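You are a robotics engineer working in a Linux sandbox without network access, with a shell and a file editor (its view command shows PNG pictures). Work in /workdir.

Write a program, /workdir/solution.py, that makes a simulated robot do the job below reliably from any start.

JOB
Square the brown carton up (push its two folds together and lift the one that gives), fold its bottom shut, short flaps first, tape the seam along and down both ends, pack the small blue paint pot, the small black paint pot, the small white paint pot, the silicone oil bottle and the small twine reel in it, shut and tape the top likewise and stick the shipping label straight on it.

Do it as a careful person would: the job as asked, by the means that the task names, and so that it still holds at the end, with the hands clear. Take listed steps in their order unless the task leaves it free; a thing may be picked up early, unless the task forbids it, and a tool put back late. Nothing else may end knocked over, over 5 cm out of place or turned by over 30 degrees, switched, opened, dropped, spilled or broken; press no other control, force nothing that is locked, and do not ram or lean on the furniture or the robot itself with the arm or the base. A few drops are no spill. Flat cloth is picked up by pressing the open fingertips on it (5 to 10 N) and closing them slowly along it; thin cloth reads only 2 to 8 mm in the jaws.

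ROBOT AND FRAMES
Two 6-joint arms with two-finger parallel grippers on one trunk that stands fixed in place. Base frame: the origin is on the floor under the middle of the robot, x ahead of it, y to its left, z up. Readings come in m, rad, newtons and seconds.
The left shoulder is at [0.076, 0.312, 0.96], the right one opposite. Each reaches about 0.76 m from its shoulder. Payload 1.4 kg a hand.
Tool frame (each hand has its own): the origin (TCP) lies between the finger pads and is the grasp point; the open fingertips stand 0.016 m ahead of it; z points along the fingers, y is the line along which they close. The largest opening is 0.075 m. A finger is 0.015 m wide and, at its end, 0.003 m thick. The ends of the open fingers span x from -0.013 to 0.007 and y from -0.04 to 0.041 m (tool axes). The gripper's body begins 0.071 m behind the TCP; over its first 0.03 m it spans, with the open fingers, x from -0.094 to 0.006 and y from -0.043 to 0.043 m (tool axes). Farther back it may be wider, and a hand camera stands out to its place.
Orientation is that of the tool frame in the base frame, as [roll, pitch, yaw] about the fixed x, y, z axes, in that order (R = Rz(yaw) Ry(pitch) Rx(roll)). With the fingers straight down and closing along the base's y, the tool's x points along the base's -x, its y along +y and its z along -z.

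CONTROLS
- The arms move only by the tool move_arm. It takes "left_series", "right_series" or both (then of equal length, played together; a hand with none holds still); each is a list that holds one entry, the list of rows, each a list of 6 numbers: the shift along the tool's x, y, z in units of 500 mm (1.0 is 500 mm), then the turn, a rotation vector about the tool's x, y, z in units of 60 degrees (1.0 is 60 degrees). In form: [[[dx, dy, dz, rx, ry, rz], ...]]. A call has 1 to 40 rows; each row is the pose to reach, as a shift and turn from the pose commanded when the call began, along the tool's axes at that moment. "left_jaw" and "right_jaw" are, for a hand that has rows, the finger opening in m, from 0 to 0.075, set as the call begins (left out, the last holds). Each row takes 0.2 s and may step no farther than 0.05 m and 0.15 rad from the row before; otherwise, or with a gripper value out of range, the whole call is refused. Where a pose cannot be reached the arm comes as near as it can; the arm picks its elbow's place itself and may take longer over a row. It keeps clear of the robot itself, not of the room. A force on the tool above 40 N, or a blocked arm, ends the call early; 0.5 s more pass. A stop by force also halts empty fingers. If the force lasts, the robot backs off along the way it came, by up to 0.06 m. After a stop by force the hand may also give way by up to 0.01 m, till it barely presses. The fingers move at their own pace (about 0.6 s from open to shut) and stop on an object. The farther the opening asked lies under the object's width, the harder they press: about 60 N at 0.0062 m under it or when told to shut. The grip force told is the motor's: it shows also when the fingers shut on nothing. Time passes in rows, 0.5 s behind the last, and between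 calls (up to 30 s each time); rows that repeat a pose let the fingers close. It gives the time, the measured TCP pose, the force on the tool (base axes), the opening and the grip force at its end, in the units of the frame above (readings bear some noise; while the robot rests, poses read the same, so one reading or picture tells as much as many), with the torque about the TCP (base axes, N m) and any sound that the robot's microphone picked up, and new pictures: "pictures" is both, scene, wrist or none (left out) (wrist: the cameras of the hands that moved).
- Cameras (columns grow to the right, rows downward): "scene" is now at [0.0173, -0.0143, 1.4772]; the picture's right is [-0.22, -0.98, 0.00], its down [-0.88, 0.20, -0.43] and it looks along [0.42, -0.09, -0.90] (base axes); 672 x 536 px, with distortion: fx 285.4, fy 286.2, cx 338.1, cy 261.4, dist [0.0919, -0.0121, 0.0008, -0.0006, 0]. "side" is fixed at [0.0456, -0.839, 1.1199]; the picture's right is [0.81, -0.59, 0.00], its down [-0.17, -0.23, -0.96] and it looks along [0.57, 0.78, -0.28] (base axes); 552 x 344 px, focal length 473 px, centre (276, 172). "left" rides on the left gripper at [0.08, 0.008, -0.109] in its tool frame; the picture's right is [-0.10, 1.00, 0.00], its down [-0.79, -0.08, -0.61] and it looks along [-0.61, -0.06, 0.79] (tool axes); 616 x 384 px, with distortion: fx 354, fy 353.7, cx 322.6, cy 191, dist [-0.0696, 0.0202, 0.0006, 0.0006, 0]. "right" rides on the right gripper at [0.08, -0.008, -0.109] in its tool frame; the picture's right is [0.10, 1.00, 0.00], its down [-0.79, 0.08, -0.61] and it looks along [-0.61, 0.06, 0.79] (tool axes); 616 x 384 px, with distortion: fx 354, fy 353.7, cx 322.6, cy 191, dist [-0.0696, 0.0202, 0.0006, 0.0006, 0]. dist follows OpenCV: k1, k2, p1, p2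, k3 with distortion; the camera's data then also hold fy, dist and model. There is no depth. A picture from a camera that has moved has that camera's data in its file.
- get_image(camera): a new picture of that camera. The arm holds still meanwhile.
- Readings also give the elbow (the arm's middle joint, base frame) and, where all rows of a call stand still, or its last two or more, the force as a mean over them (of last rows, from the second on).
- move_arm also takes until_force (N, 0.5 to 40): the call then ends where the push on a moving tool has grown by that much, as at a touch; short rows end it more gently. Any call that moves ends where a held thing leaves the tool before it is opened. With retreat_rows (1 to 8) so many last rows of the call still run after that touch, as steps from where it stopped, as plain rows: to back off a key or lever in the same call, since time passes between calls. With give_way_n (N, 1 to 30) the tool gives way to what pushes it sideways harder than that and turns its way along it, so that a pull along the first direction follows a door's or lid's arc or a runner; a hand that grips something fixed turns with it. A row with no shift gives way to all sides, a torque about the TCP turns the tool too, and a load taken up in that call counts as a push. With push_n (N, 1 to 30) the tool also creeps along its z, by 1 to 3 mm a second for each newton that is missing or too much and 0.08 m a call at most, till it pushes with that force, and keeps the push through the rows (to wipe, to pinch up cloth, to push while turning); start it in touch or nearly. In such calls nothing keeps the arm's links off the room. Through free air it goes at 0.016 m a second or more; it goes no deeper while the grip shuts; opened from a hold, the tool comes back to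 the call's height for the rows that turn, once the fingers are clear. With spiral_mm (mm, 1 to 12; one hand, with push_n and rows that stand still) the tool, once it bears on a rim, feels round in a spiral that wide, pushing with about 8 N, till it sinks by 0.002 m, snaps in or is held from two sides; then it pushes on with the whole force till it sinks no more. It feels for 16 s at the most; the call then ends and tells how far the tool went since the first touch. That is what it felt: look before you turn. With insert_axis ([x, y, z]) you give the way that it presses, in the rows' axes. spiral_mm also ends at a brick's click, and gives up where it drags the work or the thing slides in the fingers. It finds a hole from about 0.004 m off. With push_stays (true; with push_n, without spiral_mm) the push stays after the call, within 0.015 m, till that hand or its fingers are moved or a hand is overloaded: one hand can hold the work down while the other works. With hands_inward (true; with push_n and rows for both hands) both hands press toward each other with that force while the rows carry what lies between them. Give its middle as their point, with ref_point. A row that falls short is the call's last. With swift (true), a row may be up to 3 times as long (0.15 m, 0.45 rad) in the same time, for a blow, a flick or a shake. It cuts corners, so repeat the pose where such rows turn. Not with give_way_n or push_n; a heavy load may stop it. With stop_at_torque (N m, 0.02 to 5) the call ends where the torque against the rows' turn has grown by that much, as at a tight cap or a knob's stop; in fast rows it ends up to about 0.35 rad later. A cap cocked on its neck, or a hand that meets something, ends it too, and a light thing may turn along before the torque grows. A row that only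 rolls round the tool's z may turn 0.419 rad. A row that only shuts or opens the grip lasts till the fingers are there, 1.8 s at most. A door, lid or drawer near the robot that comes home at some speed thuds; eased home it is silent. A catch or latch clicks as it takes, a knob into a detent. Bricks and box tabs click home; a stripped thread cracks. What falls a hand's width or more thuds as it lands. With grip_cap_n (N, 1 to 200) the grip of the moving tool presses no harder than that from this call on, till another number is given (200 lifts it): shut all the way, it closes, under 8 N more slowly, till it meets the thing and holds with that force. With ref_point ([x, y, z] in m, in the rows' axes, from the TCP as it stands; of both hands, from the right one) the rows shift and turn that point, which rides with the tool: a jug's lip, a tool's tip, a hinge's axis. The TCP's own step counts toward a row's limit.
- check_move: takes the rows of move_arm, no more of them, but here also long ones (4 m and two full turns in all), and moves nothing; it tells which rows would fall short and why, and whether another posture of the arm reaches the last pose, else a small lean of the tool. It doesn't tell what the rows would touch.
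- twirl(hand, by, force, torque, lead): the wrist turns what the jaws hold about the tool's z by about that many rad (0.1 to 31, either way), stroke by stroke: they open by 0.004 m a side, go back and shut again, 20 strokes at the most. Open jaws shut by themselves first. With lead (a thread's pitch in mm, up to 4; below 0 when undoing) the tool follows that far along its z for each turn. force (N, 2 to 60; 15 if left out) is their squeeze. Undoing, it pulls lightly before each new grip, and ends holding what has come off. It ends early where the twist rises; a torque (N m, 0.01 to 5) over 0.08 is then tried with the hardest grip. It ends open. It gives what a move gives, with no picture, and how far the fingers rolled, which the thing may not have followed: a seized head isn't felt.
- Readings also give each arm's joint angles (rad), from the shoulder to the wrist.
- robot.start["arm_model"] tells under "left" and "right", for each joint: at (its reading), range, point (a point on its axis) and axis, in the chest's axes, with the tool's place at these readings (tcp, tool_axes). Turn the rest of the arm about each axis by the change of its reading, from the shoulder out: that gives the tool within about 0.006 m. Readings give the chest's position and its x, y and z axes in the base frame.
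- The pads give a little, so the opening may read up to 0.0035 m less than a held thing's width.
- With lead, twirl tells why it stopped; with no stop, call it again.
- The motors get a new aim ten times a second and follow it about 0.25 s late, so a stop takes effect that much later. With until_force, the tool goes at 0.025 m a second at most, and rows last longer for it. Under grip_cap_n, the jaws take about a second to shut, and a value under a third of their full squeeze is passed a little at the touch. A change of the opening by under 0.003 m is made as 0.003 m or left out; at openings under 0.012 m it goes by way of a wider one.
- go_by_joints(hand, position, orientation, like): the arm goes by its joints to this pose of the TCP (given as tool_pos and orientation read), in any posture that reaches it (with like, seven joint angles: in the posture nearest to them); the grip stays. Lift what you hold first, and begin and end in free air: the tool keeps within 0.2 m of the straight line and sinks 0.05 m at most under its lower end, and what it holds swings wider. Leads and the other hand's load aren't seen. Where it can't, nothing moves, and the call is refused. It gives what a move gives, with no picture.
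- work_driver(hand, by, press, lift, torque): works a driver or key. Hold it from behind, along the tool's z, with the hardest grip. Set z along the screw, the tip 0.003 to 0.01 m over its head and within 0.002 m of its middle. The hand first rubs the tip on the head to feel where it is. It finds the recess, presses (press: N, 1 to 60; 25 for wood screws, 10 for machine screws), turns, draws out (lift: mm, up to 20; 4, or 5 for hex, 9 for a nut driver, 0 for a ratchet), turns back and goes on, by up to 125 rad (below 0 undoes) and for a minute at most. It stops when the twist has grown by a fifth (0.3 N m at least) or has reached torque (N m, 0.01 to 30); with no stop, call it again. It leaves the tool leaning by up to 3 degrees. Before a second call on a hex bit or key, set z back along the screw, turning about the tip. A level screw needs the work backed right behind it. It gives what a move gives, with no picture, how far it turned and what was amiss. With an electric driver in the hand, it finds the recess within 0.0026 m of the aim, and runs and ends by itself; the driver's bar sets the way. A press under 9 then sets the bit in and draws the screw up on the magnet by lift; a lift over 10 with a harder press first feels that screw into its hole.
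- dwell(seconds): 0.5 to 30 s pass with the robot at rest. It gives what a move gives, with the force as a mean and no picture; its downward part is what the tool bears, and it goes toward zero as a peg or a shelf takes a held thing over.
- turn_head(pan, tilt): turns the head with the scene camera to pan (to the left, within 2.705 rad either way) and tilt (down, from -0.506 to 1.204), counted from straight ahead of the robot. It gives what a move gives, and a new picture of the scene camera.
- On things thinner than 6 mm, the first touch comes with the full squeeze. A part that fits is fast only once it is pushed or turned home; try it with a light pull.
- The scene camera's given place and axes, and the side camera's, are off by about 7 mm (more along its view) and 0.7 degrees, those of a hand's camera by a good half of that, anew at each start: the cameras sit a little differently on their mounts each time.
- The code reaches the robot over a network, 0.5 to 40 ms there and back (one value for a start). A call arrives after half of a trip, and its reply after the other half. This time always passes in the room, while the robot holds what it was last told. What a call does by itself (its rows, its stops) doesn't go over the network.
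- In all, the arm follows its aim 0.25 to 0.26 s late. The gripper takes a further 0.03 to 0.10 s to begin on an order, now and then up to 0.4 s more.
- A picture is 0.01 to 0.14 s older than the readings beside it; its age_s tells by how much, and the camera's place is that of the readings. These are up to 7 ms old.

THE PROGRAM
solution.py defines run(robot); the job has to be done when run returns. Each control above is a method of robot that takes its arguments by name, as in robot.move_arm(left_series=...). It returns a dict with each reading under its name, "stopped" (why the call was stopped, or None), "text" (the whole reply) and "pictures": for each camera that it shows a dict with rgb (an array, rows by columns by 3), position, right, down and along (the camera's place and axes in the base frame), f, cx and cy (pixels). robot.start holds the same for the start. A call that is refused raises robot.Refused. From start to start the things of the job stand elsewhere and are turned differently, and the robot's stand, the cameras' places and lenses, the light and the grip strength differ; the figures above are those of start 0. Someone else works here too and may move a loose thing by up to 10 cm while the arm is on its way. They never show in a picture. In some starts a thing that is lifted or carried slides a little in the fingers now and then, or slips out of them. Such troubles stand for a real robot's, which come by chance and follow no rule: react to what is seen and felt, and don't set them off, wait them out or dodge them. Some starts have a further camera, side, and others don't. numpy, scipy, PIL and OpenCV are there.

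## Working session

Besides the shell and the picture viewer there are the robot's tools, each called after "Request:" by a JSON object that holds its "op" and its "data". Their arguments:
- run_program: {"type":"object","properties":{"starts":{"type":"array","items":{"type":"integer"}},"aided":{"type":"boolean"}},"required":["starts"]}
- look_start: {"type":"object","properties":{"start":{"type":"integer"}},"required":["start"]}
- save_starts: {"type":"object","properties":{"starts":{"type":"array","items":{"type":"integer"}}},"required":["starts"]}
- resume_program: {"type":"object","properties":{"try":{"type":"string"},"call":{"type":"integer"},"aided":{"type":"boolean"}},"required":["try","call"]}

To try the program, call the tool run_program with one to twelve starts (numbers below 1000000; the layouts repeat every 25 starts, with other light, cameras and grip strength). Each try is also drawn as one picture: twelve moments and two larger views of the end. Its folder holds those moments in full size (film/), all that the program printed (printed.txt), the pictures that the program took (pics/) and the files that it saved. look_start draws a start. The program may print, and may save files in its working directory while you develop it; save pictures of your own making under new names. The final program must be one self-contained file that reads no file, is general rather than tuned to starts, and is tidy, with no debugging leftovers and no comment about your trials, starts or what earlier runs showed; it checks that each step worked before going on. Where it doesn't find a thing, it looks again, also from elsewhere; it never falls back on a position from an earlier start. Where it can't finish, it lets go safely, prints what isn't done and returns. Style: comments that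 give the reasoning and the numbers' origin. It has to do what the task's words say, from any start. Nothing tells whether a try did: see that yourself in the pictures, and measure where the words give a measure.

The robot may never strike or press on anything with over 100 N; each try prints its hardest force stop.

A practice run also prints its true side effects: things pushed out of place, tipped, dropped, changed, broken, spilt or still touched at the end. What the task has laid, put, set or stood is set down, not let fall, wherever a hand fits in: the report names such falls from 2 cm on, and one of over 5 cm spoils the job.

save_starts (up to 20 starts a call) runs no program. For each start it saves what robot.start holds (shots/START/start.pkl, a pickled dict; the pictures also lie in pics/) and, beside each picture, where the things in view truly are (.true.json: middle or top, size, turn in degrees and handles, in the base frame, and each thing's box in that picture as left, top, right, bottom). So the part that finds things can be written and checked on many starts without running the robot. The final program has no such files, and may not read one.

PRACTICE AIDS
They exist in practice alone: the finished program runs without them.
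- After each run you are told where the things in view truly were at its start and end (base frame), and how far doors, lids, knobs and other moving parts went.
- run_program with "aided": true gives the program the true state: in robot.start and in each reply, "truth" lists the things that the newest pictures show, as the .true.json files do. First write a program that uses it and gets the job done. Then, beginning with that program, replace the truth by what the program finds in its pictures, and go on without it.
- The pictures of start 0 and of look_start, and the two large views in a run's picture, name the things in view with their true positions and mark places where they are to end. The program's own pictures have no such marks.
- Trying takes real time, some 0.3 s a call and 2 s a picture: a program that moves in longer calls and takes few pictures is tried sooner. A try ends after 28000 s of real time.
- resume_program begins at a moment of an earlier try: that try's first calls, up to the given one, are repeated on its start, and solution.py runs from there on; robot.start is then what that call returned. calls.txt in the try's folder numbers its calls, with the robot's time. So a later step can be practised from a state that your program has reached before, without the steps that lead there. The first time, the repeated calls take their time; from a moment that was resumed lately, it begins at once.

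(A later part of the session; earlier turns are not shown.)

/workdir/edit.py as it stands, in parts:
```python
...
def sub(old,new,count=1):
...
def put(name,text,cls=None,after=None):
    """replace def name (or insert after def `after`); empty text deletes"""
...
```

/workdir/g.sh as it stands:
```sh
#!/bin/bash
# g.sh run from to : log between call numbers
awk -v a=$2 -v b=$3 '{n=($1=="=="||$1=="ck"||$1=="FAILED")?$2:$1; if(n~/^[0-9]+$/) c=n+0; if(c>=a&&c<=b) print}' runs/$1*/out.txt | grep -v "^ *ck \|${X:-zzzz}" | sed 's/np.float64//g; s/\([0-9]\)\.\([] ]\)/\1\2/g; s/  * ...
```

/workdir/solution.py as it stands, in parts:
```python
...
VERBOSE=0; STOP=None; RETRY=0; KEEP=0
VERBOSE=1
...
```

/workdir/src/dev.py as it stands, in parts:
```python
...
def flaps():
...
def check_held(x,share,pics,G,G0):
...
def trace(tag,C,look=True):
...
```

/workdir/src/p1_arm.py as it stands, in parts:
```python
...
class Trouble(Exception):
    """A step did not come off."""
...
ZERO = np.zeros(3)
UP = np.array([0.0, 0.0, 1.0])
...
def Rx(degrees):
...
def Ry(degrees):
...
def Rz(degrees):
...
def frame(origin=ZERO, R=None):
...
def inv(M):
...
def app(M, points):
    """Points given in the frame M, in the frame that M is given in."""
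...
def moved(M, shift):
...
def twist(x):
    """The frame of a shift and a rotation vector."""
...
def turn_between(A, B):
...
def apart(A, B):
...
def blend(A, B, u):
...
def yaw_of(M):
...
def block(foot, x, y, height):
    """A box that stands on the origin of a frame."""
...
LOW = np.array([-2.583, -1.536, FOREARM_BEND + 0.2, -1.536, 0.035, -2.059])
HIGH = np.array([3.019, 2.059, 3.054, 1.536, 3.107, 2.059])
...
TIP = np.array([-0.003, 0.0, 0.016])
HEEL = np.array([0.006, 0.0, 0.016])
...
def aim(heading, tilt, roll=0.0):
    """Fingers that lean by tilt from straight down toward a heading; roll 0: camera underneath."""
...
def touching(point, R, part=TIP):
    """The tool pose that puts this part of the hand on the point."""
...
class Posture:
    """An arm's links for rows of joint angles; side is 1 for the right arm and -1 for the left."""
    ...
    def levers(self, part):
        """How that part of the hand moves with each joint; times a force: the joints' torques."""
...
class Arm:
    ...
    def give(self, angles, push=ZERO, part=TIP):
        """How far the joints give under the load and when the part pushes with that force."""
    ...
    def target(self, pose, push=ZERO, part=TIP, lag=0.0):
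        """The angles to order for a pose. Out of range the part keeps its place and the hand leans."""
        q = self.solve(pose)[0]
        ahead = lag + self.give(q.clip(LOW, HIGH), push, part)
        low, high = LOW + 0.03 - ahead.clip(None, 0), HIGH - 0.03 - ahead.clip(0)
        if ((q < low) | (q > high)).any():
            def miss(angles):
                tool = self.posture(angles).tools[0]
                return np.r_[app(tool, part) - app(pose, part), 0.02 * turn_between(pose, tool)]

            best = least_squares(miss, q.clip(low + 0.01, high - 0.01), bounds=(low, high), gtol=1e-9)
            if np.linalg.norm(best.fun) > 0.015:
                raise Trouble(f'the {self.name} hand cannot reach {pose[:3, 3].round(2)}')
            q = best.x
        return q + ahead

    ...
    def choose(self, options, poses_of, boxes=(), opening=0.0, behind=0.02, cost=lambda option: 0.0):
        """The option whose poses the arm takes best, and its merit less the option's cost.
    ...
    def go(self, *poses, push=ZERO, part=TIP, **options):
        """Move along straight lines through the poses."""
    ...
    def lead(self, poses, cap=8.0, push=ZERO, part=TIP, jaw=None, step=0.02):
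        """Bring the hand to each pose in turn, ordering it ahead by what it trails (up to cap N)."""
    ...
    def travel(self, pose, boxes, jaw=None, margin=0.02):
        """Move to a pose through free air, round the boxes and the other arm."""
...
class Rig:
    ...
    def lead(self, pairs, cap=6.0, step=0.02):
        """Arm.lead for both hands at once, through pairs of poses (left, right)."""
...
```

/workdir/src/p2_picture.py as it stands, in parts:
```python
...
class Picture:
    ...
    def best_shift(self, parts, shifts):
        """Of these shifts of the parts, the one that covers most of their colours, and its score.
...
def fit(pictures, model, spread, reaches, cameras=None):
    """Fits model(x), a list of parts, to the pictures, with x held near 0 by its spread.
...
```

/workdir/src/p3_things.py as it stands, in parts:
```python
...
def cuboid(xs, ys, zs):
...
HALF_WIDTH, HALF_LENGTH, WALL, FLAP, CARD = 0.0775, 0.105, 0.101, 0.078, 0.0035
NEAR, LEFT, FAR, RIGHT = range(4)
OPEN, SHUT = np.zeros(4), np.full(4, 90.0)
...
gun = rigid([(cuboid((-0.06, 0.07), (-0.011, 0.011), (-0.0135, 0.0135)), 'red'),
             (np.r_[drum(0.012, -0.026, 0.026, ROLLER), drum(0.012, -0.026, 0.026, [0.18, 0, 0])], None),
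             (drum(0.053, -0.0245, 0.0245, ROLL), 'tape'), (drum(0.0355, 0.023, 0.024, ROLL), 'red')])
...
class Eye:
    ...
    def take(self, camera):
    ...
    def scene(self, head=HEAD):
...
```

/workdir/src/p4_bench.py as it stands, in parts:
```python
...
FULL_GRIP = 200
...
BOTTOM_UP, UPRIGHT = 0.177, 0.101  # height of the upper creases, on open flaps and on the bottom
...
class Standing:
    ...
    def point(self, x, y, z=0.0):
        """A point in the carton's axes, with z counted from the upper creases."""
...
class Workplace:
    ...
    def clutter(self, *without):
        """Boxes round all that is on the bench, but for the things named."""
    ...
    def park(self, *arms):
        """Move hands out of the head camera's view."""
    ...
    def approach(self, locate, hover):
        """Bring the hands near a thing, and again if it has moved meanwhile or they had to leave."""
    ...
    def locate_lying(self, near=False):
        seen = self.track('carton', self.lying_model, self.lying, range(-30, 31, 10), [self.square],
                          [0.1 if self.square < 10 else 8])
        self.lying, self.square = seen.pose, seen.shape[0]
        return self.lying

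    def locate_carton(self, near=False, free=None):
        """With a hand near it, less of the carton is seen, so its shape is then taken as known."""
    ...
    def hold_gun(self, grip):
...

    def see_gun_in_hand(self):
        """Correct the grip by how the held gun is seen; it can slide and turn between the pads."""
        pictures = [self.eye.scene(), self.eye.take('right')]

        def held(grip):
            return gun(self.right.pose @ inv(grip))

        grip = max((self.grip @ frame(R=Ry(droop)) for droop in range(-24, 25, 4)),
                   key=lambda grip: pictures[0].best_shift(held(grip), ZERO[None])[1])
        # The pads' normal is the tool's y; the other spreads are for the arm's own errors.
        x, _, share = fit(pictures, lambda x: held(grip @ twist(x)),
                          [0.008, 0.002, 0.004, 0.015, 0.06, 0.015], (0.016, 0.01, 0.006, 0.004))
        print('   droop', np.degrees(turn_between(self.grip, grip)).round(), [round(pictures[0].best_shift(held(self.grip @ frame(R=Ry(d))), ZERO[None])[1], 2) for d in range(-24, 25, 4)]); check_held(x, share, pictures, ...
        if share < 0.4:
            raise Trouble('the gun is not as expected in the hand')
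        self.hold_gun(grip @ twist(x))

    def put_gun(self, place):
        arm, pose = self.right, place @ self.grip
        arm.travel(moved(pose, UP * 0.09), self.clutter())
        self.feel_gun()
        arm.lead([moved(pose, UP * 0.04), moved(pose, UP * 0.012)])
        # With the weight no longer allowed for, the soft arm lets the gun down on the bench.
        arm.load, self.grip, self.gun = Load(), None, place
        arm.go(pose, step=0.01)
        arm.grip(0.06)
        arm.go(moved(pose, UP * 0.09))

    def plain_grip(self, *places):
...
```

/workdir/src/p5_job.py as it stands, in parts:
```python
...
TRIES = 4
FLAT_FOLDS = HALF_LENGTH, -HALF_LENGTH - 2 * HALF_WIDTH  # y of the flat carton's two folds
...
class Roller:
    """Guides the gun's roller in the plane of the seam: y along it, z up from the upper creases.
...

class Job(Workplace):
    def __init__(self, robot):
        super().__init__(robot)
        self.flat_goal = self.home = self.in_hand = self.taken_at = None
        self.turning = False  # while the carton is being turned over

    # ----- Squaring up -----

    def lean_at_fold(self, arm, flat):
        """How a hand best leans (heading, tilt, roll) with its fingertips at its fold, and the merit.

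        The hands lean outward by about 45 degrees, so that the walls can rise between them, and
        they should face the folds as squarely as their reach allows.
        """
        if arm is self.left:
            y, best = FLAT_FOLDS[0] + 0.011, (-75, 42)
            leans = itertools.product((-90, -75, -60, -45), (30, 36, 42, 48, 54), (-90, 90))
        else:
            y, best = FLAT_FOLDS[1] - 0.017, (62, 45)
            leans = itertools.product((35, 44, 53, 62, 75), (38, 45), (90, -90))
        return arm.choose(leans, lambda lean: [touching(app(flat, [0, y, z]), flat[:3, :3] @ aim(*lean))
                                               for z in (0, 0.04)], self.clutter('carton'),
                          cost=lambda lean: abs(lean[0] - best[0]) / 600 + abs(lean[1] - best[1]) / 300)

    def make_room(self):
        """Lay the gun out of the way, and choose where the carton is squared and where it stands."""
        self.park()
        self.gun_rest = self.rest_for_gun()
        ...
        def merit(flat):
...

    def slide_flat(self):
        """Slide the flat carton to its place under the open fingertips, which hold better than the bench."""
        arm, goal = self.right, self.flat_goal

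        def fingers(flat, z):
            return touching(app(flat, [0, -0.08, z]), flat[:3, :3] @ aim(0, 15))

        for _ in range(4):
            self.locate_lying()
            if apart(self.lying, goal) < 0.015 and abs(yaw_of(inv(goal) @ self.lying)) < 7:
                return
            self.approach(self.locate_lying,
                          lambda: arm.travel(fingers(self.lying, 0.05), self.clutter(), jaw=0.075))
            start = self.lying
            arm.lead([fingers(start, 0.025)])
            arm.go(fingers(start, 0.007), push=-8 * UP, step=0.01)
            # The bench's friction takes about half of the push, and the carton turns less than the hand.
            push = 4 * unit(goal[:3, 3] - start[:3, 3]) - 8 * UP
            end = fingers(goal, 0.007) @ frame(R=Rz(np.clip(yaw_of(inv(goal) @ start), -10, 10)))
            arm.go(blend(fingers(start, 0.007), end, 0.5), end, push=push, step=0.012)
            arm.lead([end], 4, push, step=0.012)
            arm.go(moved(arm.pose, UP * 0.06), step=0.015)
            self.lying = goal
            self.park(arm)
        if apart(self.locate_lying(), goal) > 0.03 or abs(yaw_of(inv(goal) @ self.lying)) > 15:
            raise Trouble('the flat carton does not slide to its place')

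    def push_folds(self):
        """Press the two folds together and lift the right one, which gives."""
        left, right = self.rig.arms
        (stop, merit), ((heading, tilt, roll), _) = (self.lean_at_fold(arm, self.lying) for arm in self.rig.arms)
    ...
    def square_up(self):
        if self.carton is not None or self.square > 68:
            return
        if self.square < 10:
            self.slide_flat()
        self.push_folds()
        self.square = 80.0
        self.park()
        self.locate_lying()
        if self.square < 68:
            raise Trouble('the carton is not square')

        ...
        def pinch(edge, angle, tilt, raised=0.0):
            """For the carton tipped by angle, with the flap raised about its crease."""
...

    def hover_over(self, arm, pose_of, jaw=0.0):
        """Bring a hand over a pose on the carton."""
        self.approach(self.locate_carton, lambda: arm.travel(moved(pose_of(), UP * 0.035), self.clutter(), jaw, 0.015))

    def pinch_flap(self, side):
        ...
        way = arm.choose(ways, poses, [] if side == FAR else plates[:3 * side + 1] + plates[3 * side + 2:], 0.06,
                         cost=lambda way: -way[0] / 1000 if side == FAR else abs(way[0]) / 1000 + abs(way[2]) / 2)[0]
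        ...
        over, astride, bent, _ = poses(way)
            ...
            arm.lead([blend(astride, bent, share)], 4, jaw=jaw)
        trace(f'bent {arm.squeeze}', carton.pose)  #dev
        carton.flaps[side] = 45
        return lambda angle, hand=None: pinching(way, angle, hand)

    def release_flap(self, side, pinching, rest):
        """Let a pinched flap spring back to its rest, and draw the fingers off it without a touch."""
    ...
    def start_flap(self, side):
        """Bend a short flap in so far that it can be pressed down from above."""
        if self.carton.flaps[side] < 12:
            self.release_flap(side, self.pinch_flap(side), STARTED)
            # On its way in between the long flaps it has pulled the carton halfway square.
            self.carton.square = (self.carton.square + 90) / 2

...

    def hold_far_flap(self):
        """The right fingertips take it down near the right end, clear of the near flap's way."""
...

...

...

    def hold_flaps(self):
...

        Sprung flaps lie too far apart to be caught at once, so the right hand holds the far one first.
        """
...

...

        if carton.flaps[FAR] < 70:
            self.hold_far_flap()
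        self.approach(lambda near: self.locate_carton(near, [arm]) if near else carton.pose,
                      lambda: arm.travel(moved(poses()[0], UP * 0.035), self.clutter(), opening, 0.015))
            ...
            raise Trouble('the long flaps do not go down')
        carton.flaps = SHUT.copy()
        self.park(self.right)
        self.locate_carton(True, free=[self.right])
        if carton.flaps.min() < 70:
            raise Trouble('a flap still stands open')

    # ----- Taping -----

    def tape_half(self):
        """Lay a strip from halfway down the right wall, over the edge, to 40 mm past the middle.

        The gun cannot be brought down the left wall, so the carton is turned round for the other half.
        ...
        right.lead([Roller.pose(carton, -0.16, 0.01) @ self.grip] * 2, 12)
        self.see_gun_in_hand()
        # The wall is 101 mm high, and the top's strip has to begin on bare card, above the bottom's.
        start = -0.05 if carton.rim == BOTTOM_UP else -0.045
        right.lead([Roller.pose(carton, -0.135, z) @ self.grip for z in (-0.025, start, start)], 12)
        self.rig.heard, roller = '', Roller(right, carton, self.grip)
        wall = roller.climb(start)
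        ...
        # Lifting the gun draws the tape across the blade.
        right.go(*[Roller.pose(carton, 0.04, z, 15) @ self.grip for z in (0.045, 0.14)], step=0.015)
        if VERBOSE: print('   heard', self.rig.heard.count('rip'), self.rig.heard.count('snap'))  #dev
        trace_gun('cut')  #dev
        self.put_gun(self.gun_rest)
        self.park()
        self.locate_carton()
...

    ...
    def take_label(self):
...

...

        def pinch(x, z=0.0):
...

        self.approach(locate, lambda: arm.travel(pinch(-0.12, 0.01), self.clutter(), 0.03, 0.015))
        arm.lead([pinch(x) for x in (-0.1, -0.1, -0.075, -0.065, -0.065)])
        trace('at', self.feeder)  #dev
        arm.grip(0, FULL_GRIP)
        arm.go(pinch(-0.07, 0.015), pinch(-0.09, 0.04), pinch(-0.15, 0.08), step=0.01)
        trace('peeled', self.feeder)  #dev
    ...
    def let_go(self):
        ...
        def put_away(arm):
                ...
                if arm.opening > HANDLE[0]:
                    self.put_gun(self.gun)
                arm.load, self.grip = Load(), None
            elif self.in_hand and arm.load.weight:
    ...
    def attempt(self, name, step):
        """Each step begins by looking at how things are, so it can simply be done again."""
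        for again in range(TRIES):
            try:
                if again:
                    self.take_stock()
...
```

```bash
cd /workdir && grep -h "flip\|== .*turn the carton over\|not come upright" runs/117_start28/out.txt runs/117_start45/out.txt runs/117_start26/out.txt runs/11[0-6]_*/out.txt | sed 's/np.int64//g; s/  */ /g' | cut -c1-170 | head -70; grep -n "ck 5[3-6]" runs/117_start28/out.txt
```

```text
== 545 t900 (920s) turn the carton over
 flip ((-55), 10, -60) ((60), 20, 0) [0.113 0.013] [0.127 0.022]
 554 flip 0 l [-30. 112. 110.] o0 F[-1. 9. -1.] r [ -30. -112. 107.] o0 F[ 0. -9. 0.]
 555 flip 1 l [ 41. 110. 110.] o0 F[-1. 10. 1.] r [ 40. -114. 115.] o0 F[-1. -7. -0.]
Could not turn the carton over: the carton has not come upright.
 flip ((-50), 20, -60) ((60), 20, 90) [0.286 0.022] [0.152 0.023]
 582 flip 0 l [-28. 115. 108.] o0 F[0. 9. 0.] r [ -30. -114. 107.] o0 F[ -0. -10. -0.]
 583 flip 1 l [ 44. 114. 109.] o0 F[-2. 9. 1.] r [ 40. -114. 117.] o0 F[-2. -8. 1.]
Could not turn the carton over: the carton has not come upright.
 flip ((-50), 20, -60) ((55), 20, 90) [0.26 0.022] [0.168 0.019]
 610 flip 0 l [-28. 116. 106.] o0 F[0. 9. 1.] r [ -28. -113. 108.] o0 F[-1. -9. 1.]
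 611 flip 1 l [ 42. 114. 107.] o0 F[-2. 9. 2.] r [ 40. -115. 116.] o0 F[ 0. -8. 0.]
Could not turn the carton over: the carton has not come upright.
 flip ((-60), 20, 90) ((40), 10, 0) [0.125 0.019] [0.133 0.021]
 649 flip 0 l [-30. 112. 110.] o0 F[-0. 8. -0.] r [ -30. -111. 109.] o0 F[ 1. -6. -0.]
 650 flip 1 l [ 41. 112. 110.] o0 F[-2. 7. 1.] r [ 38. -112. 112.] o0 F[-1. -6. -0.]
== 571 t885 (1005s) turn the carton over
 flip ((-50), 10, -60) ((60), 20, 90) [0.139 0.017] [0.112 0.036]
 580 flip 0 l [-30. 112. 109.] o0 F[ 0. 8. -0.] r [ -28. -114. 104.] o0 F[ 0. -9. -0.]
 581 flip 1 l [ 39. 110. 113.] o0 F[-2. 9. -1.] r [ 44. -116. 113.] o0 F[-2. -5. 0.]
Could not turn the carton over: the carton has not come upright.
 flip ((-65), 20, -30) ((40), 10, 0) [0.204 0.015] [0.138 0.021]
 608 flip 0 l [-29. 110. 111.] o0 F[-0. 8. -0.] r [ -30. -110. 108.] o0 F[ 0. -6. -0.]
 609 flip 1 l [ 37. 107. 117.] o0 F[-3. 6. 0.] r [ 40. -111. 109.] o0 F[-2. -7. 0.]
== 460 t754 (852s) turn the carton over
 flip ((-65), 10, -60) ((40), 10, 0) [0.124 0.028] [0.156 0.021]
 469 flip 0 l [-30. 113. 108.] o0 F[ 0. 8. -0.] r [ -32. -114. 100.] o0 F[ 1. -7. -2.]
 470 flip 1 l [ 38. 108. 118.] o0 F[-1. 8. 0.] r [ 45. -118. 114.] o0 F[-2. -6. 3.]
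== 467 t759 (0s) turn the carton over
 flip ((-50), 10, -30) ((60), 20, 90) [0.134 0.026] [0.121 0.035]
 477 flip 0 l [-29. 113. 107.] o0 F[-1. 9. 0.] r [ -30. -113. 107.] o0 F[-1. -6. -1.] bb=90 lb=97 rb=98 lw=88 c[ 0.551 -0.222 0.87 ] t90
 479 flip l [-35. 115. 119.] o0 F[ 1. 7. -2.] r [ -29. -111. 137.] o0 F[ 0. -6. -1.] bb=90 lb=97 rb=98 lw=88 c[ 0.55 -0.215 0.876] t82
 481 flip l [-38. 114. 142.] o0 F[-1. 8. -1.] r [ -27. -110. 170.] o0 F[ 0. -7. -0.] bb=90 lb=97 rb=98 lw=88 c[ 0.549 -0.212 0.861] t65
 483 flip l [-29. 112. 144.] o0 F[-1. 10. 0.] r [ -26. -114. 146.] o0 F[ 1. -9. 0.] bb=90 lb=97 rb=98 lw=88 c[ 0.55 -0.218 0.85 ] t60
 485 flip l [ 31. 110. 146.] o0 F[-3. 11. 1.] r [ 29. -115. 146.] o0 F[-3. -6. 1.] bb=90 lb=97 rb=98 lw=88 c[ 0.589 -0.221 0.817] t38
 487 flip 1 l [ 39. 112. 109.] o0 F[-3. 8. -0.] r [ 42. -113. 119.] o0 F[-3. -5. 0.] bb=90 fb=90 lb=97 rb=98 lw=88 c[ 0.538 -0.224 0.742] t0
212:   ck 545
```

```bash
cd /workdir && for R in runs/1[01][0-9]_* runs/09*; do [ -f $R/out.txt ] && grep -A3 "== .*\(pack the blue\|fold the top flaps\|fold the bottom\)" $R/out.txt | grep "see carton" | awk -v r=$R '{s=""; for(i=1;i<=NF;i++) if($i~/=/) s=s" "$i; print substr(r,6), $1, s}' | awk '{k=int($2/5)} k!=p{print} {p=k}'; done | cut -c1-110 | tail -50
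```

```text
100_start26 106 
100_start29 174 
100_start30 106 
100_start32 106 
105_start26 119 
105_start26 450 
105_start27 185 
105_start30 119 
105_start32 119 
105_start32 497 
105_start32 652 
115_start32 695 
116_start30 527 
116_start30 700 
117_start26 118 
117_start26 500 
117_start26 692 
117_start28 206 
117_start28 658 
117_start28 782 
117_start35 108 
117_start42 159 
117_start45 120 
117_start45 623 
117_start45 748 
096_start1 107 
096_start7 116  rb=-1
097_start1 198  fb=-1 rb=96
```

```bash
cd /workdir && W=190 ./g.sh 117_start45 745 775 | head -24; for r in 117_start26:692 117_start28:782 116_start30:700 115_start32:695; do W=150 ./g.sh ${r%:*} ${r#*:} $((${r#*:}+22)) | grep " C \|way"; done
```

```text
== 747 t1208 (1299s) fold the top flaps
 748 C [0.432 -0.218] 1 [93 1 0 -10 -1] 1.00 0.84 0.7 e 
 way 1 (-20, 90, (0.01)) [0.808 0.018]
 749 C [0.432 -0.218] 1 [93 2 0 -10 -1] 1.00 0.85 0.7 e 
 751 C [0.432 -0.218] 1 [93 2 0 -10 -1] 0.93 0.56 0.7 e [10 13] fb=90 rb=94 bt=-7 ft=5 lt=1 rt=-2
 756 bent 5.4 r [0 89 161] o22 F[-1 6 8]
 760 left r [3 59 222] o69 F[-0 0 -0]
 761 C [0.434 -0.232] 1 [92 1 22 -10 -2] 0.98 0.59 0.8 e [10 14] fb=90 rb=94 bt=-7 ft=5 lt=1 rt=1
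 763 C [0.434 -0.232] 1 [93 1 22 -10 -2] 0.99 0.54 0.9 e [10 14] fb=90 rb=94 bt=-7 ft=5 lt=1 rt=1
 771 56 r [-32 115 197] o73 F[-3 3 25]
 STOP 775 ['right'] stopped in row 1 (right hand): the force on the tool passed its limit at 40 N (the reading
 DEV 775 right 108mm 22deg [0 0.15 0.09 -0.06 0.33 -0.1] 1 STOP
Could not fold the top flaps: a move ended early: stopped in row 1 (right hand): the force on the tool passed its limit at 40 N (the readings are from after the stop); the commanded pose is 
FAILED 775 ['fold_flaps:1914', '<lambda>:1906', 'crease_flap:1822', 'lead:443', 'play:513']
 692 C [0.472 -0.229] 3 [93 3 -2 -7 -1] 1.00 0.86 0.6 e 
 way 1 (-10, 90, (0.03)) [0.608 0.02]
 693 C [0.472 -0.229] 3 [93 3 -2 -8 -1] 1.00 0.86 0.6 e 
 695 C [0.472 -0.229] 3 [93 3 -2 -8 -1] 0.99 0.58 0.6 e [-10 -7] fb=90 rb=94 bt=-5 rt=-2
 705 C [0.473 -0.232] 3 [93 2 22 -7 2] 0.99 0.59 0.6 e [-10 -6] fb=90 rb=94 bt=-5 rt=6
 707 C [0.473 -0.232] 3 [93 2 22 -7 2] 1.00 0.56 0.7 e [-10 -6] fb=90 rb=94 bt=-5 rt=6
 782 C [0.46 -0.233] 0 [92 2 0 -0 -0] 0.96 0.84 0.6 e 
 way 1 (-20, 90, (0.02)) [0.796 0.017]
 783 C [0.46 -0.233] 0 [92 2 0 -0 -0] 0.96 0.84 0.6 e 
 785 C [0.46 -0.233] 0 [92 2 -0 -0 -0] 0.95 0.60 0.5 e [-6 2] fb=90 rb=95
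 795 C [0.461 -0.236] 0 [92 2 22 0 2] 0.96 0.60 0.6 e [-5 2] fb=90 rb=95 rt=17
 797 C [0.461 -0.236] 0 [92 2 22 0 1] 0.96 0.61 0.7 e [-5 2] rb=95 rt=17
 700 C [0.457 -0.228] 4 [93 2 -1 -14 -1] 0.99 0.83 0.6 e 
 way 1 (-10, 90, (0.02)) [0.604 0.017]
 701 C [0.457 -0.228] 4 [93 2 -1 -14 -1] 0.98 0.83 0.6 e 
 703 C [0.457 -0.228] 4 [93 2 -1 -14 -1] 0.98 0.57 0.5 e [-9 -1] bb=90 lb=90 rb=96 bt=-11 rt=-2 lw=88
 715 C [0.457 -0.231] 4 [93 2 22 -14 2] 0.98 0.59 0.6 e [-9 -1] bb=90 lb=90 rb=96 bt=-11 rt=19 lw=88
 717 C [0.457 -0.231] 5 [93 2 22 -14 2] 0.98 0.56 0.7 e [-9 -1] bb=90 lb=90 rb=96 bt=-11 rt=19 lw=88
 695 C [0.451 -0.228] 5 [92 2 95 -13 -1] 1.00 0.85 0.6 e 
 way 3 (0, -90, (-0.03)) [0.129 0.024]
 696 C [0.451 -0.228] 5 [92 2 95 -13 -1] 0.99 0.85 0.6 e 
 698 C [0.451 -0.228] 5 [92 2 95 -13 -1] 1.00 0.68 0.6 e [3 1] fb=90 lb=90 bt=-11 rt=95 lw=88
 708 C [0.451 -0.228] 5 [92 1 95 -13 22] 0.99 0.64 0.6 e [3 2] fb=90 lb=90 bt=-11 lt=22 rt=95 lw=88
 710 C [0.451 -0.228] 5 [92 1 95 -13 21] 1.00 0.80 0.6 e [3 1] bb=90 lb=90 bt=-11 lt=22 rt=95 lw=88
```

```bash
cd /workdir && cp -r src /tmp/src_ctx16 && cat > /tmp/e.py <<'EOF'
from edit import *
# 1
put('lean_at_fold','''
    def lean_at_fold(self, arm, flat):
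        """How a hand best leans (heading, tilt, roll) with its fingertips at its fold, and the merit.

        The hands lean outward by about 45 degrees, so that the walls can rise between them, and
        they should face the folds as squarely as their reach allows.
        """
        boxes = self.clutter('carton')
        if arm is self.left:
            y, best = FLAT_FOLDS[0] + 0.011, (-75, 42)
            leans = itertools.product(range(-90, -29, 10), range(30, 61, 6), (-90, 90))
            boxes.append(block(flat, WALL + 2 * FLAP, 2 * HALF_LENGTH, 2 * HALF_WIDTH))
        else:
            y, best = FLAT_FOLDS[1] - 0.017, (62, 45)
            leans = itertools.product((35, 44, 53, 62, 75), (38, 45), (90, -90))
        return arm.choose(leans, lambda lean: [touching(app(flat, [0, y, z]), flat[:3, :3] @ aim(*lean))
                                               for z in (0, 0.04)], boxes, behind=0,
                          cost=lambda lean: abs(lean[0] - best[0]) / 600 + abs(lean[1] - best[1]) / 300)
''','Job')
# 2
sub('''        ahead = lag + self.give(q.clip(LOW, HIGH), push, part)
''','''        ahead = lag + self.give(q.clip(LOW, HIGH), push, part)
        # An arm that trails its order by 0.1 m is taken for blocked.
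        ahead *= min(1, 0.08 / (np.linalg.norm(ahead @ Posture(self.side, q).levers(ZERO)[0]) + 1e-6))
''')
# 3
put('slide_flat','''
    def slide_flat(self):
        """Press the carton flat and slide it to its place; the open fingertips hold better than the bench."""
        arm, goal = self.right, self.flat_goal

        def fingers(flat, z, square=0.0):
            top = Rx(-square) @ [0, -2 * HALF_WIDTH, 0] + [0, 2 * HALF_WIDTH - 0.08, z]
            return touching(app(flat, top), flat[:3, :3] @ aim(0, 15))

        for _ in range(4):
            self.locate_lying()
            if apart(self.lying, goal) < 0.015 and abs(yaw_of(inv(goal) @ self.lying)) < 7 and self.square < 3:
                return
            self.approach(self.locate_lying,
                          lambda: arm.travel(fingers(self.lying, 0.05, self.square), self.clutter(), jaw=0.075))
            start = self.lying
            arm.lead([fingers(start, 0.025, self.square)])
            arm.go(fingers(start, 0.007, self.square / 2), fingers(start, 0.007), push=-8 * UP, step=0.01)
            # The bench's friction takes about half of the push, and the carton turns less than the hand.
            push = 4 * (goal - start)[:3, 3] / max(apart(goal, start), 0.015) - 8 * UP
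            end = fingers(goal, 0.007) @ frame(R=Rz(np.clip(yaw_of(inv(goal) @ start), -10, 10)))
            arm.go(blend(fingers(start, 0.007), end, 0.5), end, push=push, step=0.012)
            arm.lead([end], 4, push, step=0.012)
            arm.go(moved(arm.pose, UP * 0.06), step=0.015)
            # Its creases keep some of a bend that they have had.
            self.lying, self.square = goal, max(self.square - 10, 2)
            self.park(arm)
        if apart(self.locate_lying(), goal) > 0.03 or abs(yaw_of(inv(goal) @ self.lying)) > 15:
            raise Trouble('the flat carton does not slide to its place')
''','Job')
sub('''        if self.square < 10:
            self.slide_flat()''','''        if self.square < 18:
            self.slide_flat()''')
sub("[0.1 if self.square < 10 else 8])","[0.1 if self.square < 3 else 8])")
# 4
put('hold_far_flap','''
    def press_flaps(self):
        """The shut right fingers lie across both long flaps and press them down near the right end.

        The flaps' sideways pushes cancel, so that the empty carton stays where it is.
        """
        arm, carton = self.right, self.carton

        def poses(lean):
            heights = *np.linspace(FLAP * np.cos(np.radians(carton.flaps[FAR])), CARD, 6), CARD
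            return [touching(carton.point(0.04 + z / 4, -0.055, z), carton.aim(*lean, -90)) for z in heights]

        lean = arm.choose(itertools.product((0, 10, 20, 30), (50, 55, 60)), lambda lean: poses(lean)[::6],
                          cost=lambda lean: abs(lean[0] - 20) / 1000 + abs(lean[1] - 55) / 500)[0]
        if VERBOSE: print('   bar lean', lean, np.round(arm.chosen, 3))  #dev
        self.hover_over(arm, lambda: poses(lean)[0])
        for pose in poses(lean) if VERBOSE > 1 else (): arm.lead([pose], 8); trace('bar', carton.pose)  #dev
        arm.lead(poses(lean), 8) if VERBOSE < 2 else 0  #dev
        #final arm.lead(poses(lean), 8)
        trace('bar', carton.pose)  #dev
        if app(arm.pose, TIP)[2] > carton.point(0, 0, 0.024)[2]:
            raise Trouble('the long flaps do not go down')
        carton.flaps[[NEAR, FAR]] = 78, 88
''','Job')
sub('''        Sprung flaps lie too far apart to be caught at once, so the right hand holds the far one first.''',
    '''        Sprung flaps lie too far apart to be caught by them, so the right hand presses them down first.''')
sub('''        if carton.flaps[FAR] < 70:
            self.hold_far_flap()
        self.approach(lambda near: self.locate_carton(near, [arm]) if near else carton.pose,''',
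'''        sprung = carton.flaps[FAR] < 70
        if sprung:
            self.press_flaps()
        self.approach(lambda near: self.locate_carton(near, [arm]) if near else carton.pose,''')
sub('''        carton.flaps = SHUT.copy()
        self.park(self.right)
        self.locate_carton(True, free=[self.right])
        if carton.flaps.min() < 70:
            raise Trouble('a flap still stands open')
''','''        carton.flaps = SHUT.copy()
        if sprung:
            self.right.go(moved(self.right.pose, UP * 0.05), step=0.015)
            self.park(self.right)
        self.locate_carton(True, free=[self.right])
        if carton.flaps.min() < 70:
            raise Trouble('a flap still stands open')
        x, y, _ = app(inv(carton.pose) @ arm.pose, HEEL)
        if abs(x) > 0.014 or not 0.045 < y < 0.095:
            raise Trouble('the carton has slid from under the fingers')
''')
# 5
sub('''        arm.lead([pinch(x) for x in (-0.1, -0.1, -0.075, -0.065, -0.065)])
        trace('at', self.feeder)  #dev
        arm.grip(0, FULL_GRIP)
        arm.go(pinch(-0.07, 0.015), pinch(-0.09, 0.04), pinch(-0.15, 0.08), step=0.01)''',
'''        # The fingertips take 7 mm of it, and more after a miss; the feeder begins 17 mm before them.
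        depth = -0.061 + 0.004 * self.misses
        arm.lead([pinch(x) for x in (-0.1, -0.1, -0.075, depth, depth)])
        trace('at', self.feeder)  #dev
        arm.grip(0, FULL_GRIP)
        arm.go(pinch(depth - 0.005, 0.015), pinch(-0.09, 0.04), pinch(-0.15, 0.08), step=0.01)''')
sub('''        for again in range(TRIES):
            try:
                if again:''','''        for self.misses in range(TRIES):
            try:
                if self.misses:''')
sub('''        self.turning = False  # while the carton is being turned over
''','''        self.turning = False  # while the carton is being turned over
        self.misses = 0  # how often the present step has gone wrong
''')
# 6
put('see_gun_in_hand','''
    def see_gun_in_hand(self):
        """Correct the grip by how the held gun is seen; it can slide and turn between the pads.

        The head sees the arm's own error too. Returns a grip that makes up for that, for use near here.
        """
        pictures = [self.eye.scene(), self.eye.take('right')]
        tool, (head, hand) = self.right.pose, [picture.pose for picture in pictures]
        shifts = cuboid(*[np.arange(-0.012, 0.013, 0.003)] * 2, [0])

        def held(grip):
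            return gun(tool @ inv(grip))

        grip = max((self.grip @ frame(R=Ry(droop)) for droop in range(-24, 25, 4)),
                   key=lambda grip: pictures[0].best_shift(held(grip), shifts)[1]
                   + pictures[1].best_shift(held(grip), ZERO[None])[1])
        shift = pictures[0].best_shift(held(grip), shifts)[0]
        pictures[0].pose = moved(head, -shift)
        # The pads' normal is the tool's y, so it slides along x and z and turns about y.
        x, _, share = fit(pictures, lambda x: held(grip @ twist(x[:6])),
                          [0.008, 0.001, 0.004, 0.015, 0.06, 0.015, 0.004, 0.004, 0.004],
                          (0.016, 0.01, 0.006, 0.004), lambda x: [moved(head, -shift - x[6:]), hand])
        print('   droop', np.degrees(turn_between(self.grip, grip)).round(), 'arm', ((shift + x[6:]) * 1000).round()); check_held(x[:6], share, pictures, tool @ inv(grip @ twist(x[:6])), tool @ inv(self.grip))  #dev
        if share < 0.4:
            raise Trouble('the gun is not as expected in the hand')
        self.hold_gun(grip @ twist(x[:6]))
        return self.grip @ inv(moved(tool, shift + x[6:])) @ tool
''','Workplace')
sub('''        self.see_gun_in_hand()
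''','''        grip = self.see_gun_in_hand()
''')
sub('''        right.lead([Roller.pose(carton, -0.135, z) @ self.grip for z in (-0.025, start, start)], 12)
        self.rig.heard, roller = '', Roller(right, carton, self.grip)''','''        right.lead([Roller.pose(carton, -0.135, z) @ grip for z in (-0.025, start, start)], 12)
        self.rig.heard, roller = '', Roller(right, carton, grip)''')
sub("right.go(*[Roller.pose(carton, 0.04, z, 15) @ self.grip for z in (0.045, 0.14)], step=0.015)","right.go(*[Roller.pose(carton, 0.04, z, 15) @ grip for z in (0.045, 0.14)], step=0.015)")
sub("                    self.put_gun(self.gun)\n","                    self.put_gun(self.gun_rest)\n")
# 8
put('spread_near_flap','''
    def spread_near_flap(self):
        """Turning over can leave it leaning in: 5 degrees are not to be seen, but stop the short flaps."""
        arm, carton = self.right, self.carton

        def pose(x, z=0.055):
            return touching(carton.point(x, -0.02, z), carton.aim(0, 10, -90))

        self.hover_over(arm, lambda: pose(0, 0.07))
        # That bends it out by 18 degrees, of which about half stay.
        arm.lead([pose(x) for x in (0, -0.05, -0.088, -0.088)], 4)
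        trace('spread', carton.pose)  #dev
        arm.go(pose(-0.04), pose(-0.03, 0.12))
        carton.flaps[NEAR] = -5
''','Job',after='hover_over')
sub('''        if self.carton.flaps[side] < 12:
            self.release_flap(''','''        if self.carton.flaps[side] < 12:
            if side == LEFT and self.carton.rim == UPRIGHT:
                self.spread_near_flap()
            self.release_flap(''')
sub('''        trace(f'bent {arm.squeeze}', carton.pose)  #dev
''','''        trace(f'bent {arm.squeeze}', carton.pose)  #dev
        if arm.opening > 0.017:
            raise Trouble('a flap does not bend')
''')
EOF
PYTHONPATH=. python /tmp/e.py && grep -h " bent " runs/11[0-9]_*/out.txt | grep -o " o[0-9]* " | sort | uniq -c; sed -n '/def press_flaps/,/def hold_flaps/p' src/p5_job.py | head -30
```

```text
      2  o11 
      1  o12 
      1  o14 
      1  o15 
      1  o18 
      3  o22 
      1  o27 
      2  o30 
      6  o4 
      9  o5 
      1  o7 
    def press_flaps(self):
        """The shut right fingers lie across both long flaps and press them down near the right end.

        The flaps' sideways pushes cancel, so that the empty carton stays where it is.
        """
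        arm, carton = self.right, self.carton

        def poses(lean):
            heights = *np.linspace(FLAP * np.cos(np.radians(carton.flaps[FAR])), CARD, 6), CARD
            return [touching(carton.point(0.04 + z / 4, -0.055, z), carton.aim(*lean, -90)) for z in heights]

        lean = arm.choose(itertools.product((0, 10, 20, 30), (50, 55, 60)), lambda lean: poses(lean)[::6],
                          cost=lambda lean: abs(lean[0] - 20) / 1000 + abs(lean[1] - 55) / 500)[0]
        if VERBOSE: print('   bar lean', lean, np.round(arm.chosen, 3))  #dev
        self.hover_over(arm, lambda: poses(lean)[0])
        for pose in poses(lean) if VERBOSE > 1 else (): arm.lead([pose], 8); trace('bar', carton.pose)  #dev
        arm.lead(poses(lean), 8) if VERBOSE < 2 else 0  #dev
        #final arm.lead(poses(lean), 8)
        trace('bar', carton.pose)  #dev
        if app(arm.pose, TIP)[2] > carton.point(0, 0, 0.024)[2]:
            raise Trouble('the long flaps do not go down')
        carton.flaps[[NEAR, FAR]] = 78, 88

    def hold_flaps(self):
```

```bash
cd /workdir && cat > /tmp/e.py <<'EOF'
from edit import *
sub('''        for pose in poses(lean) if VERBOSE > 1 else (): arm.lead([pose], 8); trace('bar', carton.pose)  #dev
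        arm.lead(poses(lean), 8) if VERBOSE < 2 else 0  #dev
        #final arm.lead(poses(lean), 8)
''','''        arm.lead(poses(lean), 8)
''')
EOF
PYTHONPATH=. python /tmp/e.py; grep -H " bent " runs/11[0-9]_*/out.txt | sed 's/  */ /g; s/runs.//; s/.out.txt//' | grep -v " o[45] " | cut -c1-120
```

```text
115_start32: 703 bent 2.2 r [-30. -71. 135.] o7 F[ 2. -1. 4.]
115_start32: 758 bent 2.1 r [ 42. -63. 148.] o11 F[ 2. -0. 4.]
116_start30: 709 bent 2.3 r [-13. 72. 142.] o11 F[-1. 2. 5.] bb=90 lb=90 rb=96 bt=-11 rt=38 lw=88 c[ 0.387 -0.237 0.792]
116_start30: 764 bent 2.3 r [ -7. -68. 142.] o15 F[-1. -2. 4.] bb=90 lb=90 rb=96 bt=-11 lt=42 rt=100 lw=88 c[ 0.386 -0.2
116_start30: 825 bent 0.5 r [ 44. -64. 154.] o14 F[ 3. -1. 6.] bb=90 rb=96 bt=38 ft=49 lt=89 rt=99 lw=88 c[ 0.387 -0.225
117_start26: 700 bent 2.4 r [-23. 79. 151.] o30 F[0. 1. 7.]
117_start26: 745 bent 2.7 r [-17. -75. 147.] o30 F[-3. -2. 7.]
117_start26: 800 bent 3.0 r [ 45. -64. 155.] o22 F[ 3. -3. 7.]
117_start28: 790 bent 2.1 r [-10. 73. 144.] o18 F[-2. 1. 6.]
117_start28: 839 bent 2.7 r [-27. -79. 149.] o27 F[-2. -2. 6.]
117_start28: 894 bent 3.0 r [ 42. -64. 156.] o12 F[ 0. -0. 5.]
117_start45: 756 bent 5.4 r [ 0. 89. 161.] o22 F[-1. 6. 8.]
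117_start45: 864 bent 15.3 r [ 0. 85. 161.] o22 F[-0. 5. 10.]
```

```bash
cd /workdir && grep -H "^ *[0-9]* 56 " runs/11[0-9]_*/out.txt runs/105*/out.txt | sed 's/  */ /g; s/runs.//; s/.out.txt//' | cut -c1-80
```

```text
111_start30: 56 see carton [ 0.435 -0.268] 3 [2.] 1.00 0.95 0.5 e [-8. -2.] 0 
112_start30: 56 see carton [ 0.435 -0.268] 3 [2.] 1.00 0.95 0.6 e 
113_start30: 56 see carton [ 0.435 -0.268] 3 [2.] 1.00 0.95 0.6 e 
116_start30: 726 56 r [-31. 95. 164.] o74 F[1. 1. 6.] bb=90 lb=90 rb=96 bt=-11 r
117_start26: 56 see tape gun [ 0.281 -0.727] 5 0.98 0.84 1.2 e [-9. -8. 0.] 0 
117_start26: 141 56 r [-33. 100. 240.] o75 F[2. 0. 8.]
117_start26: 197 56 r [-33. -95. 238.] o75 F[-1. -1. 5.]
117_start26: 715 56 r [-31. 89. 158.] o74 F[-1. 0. 5.]
117_start28: 56 see tape gun [ 0.219 -0.746] -1 0.99 0.80 1.5 e [-3. 2. 0.] 0 
117_start28: 229 56 r [-32. 96. 240.] o74 F[-0. 1. 5.]
117_start28: 274 56 r [-34. -93. 239.] o74 F[-0. 0. 5.]
117_start28: 805 56 r [-33. 91. 164.] o74 F[-0. 1. 5.]
117_start34: 56 see tape gun [ 0.236 -0.771] 5 0.99 0.84 1.4 e [10. 4. 0.] 0 
117_start35: 56 see tape gun [ 0.219 -0.775] 11 0.99 0.84 1.1 e [ 3. -5. 0.] 1 
117_start35: 131 56 r [-35. 98. 243.] o74 F[1. 1. 8.]
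117_start35: 178 56 r [-34. -94. 234.] o74 F[ 1. -1. 5.]
117_start42: 56 see tape gun [ 0.321 -0.756] 12 0.99 0.85 1.2 e 
117_start42: 184 56 r [-33. 95. 240.] o75 F[-0. 0. 6.]
117_start42: 240 56 r [-33. -95. 237.] o75 F[ 0. -2. 5.]
117_start44: 56 see tape gun [ 0.212 -0.766] 10 0.99 0.80 1.3 e [-16. -2. 0.] -2
117_start45: 56 see tape gun [ 0.215 -0.729] 0 1.00 0.79 1.8 e [21. 7. 0.] 0 
117_start45: 145 56 r [-32. 95. 241.] o74 F[1. 2. 6.]
117_start45: 201 56 r [-34. -94. 235.] o75 F[ 1. -1. 4.]
117_start45: 771 56 r [-32. 115. 197.] o73 F[-3. 3. 25.]
117_start45: 807 56 r [-31. 120. 202.] o73 F[-2. 9. 23.]
117_start45: 831 56 r [-30. 115. 200.] o72 F[-1. 10. 24.]
117_start45: 879 56 r [-32. 121. 200.] o73 F[-2. 11. 22.]
105_start26: 56 see carton [ 0.464 -0.137] 15 [2.] 0.98 0.94 0.6 e [ -8. -10.] 0
105_start26: 144 56 r [-33. 96. 242.] o75 F[-1. 1. 5.]
105_start26: 200 56 r [-32. -93. 237.] o74 F[1. 0. 6.]
105_start27: 56 see tape gun [ 0.3 -0.767] 10 0.99 0.85 1.3 e 
105_start27: 210 56 r [-35. 97. 242.] o74 F[-1. 0. 7.]
105_start27: 269 56 r [-33. -95. 239.] o75 F[-0. -1. 4.]
105_start30: 56 see carton [ 0.435 -0.268] 3 [2.] 1.00 0.95 0.6 e [-8. -2.] 0 
105_start30: 172 56 r [-33. 99. 242.] o74 F[1. 1. 6.]
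105_start30: 228 56 r [-35. -96. 238.] o75 F[-0. -0. 5.]
105_start32: 56 see carton [ 0.472 -0.215] 14 [2.] 1.00 0.96 0.5 e [4. 0.] 1 
105_start32: 144 56 r [-32. 97. 242.] o74 F[0. 1. 7.]
105_start32: 187 56 r [-34. -96. 236.] o74 F[-0. -1. 6.]
105_start32: 675 56 r [-31. 98. 163.] o74 F[1. 2. 5.]
```

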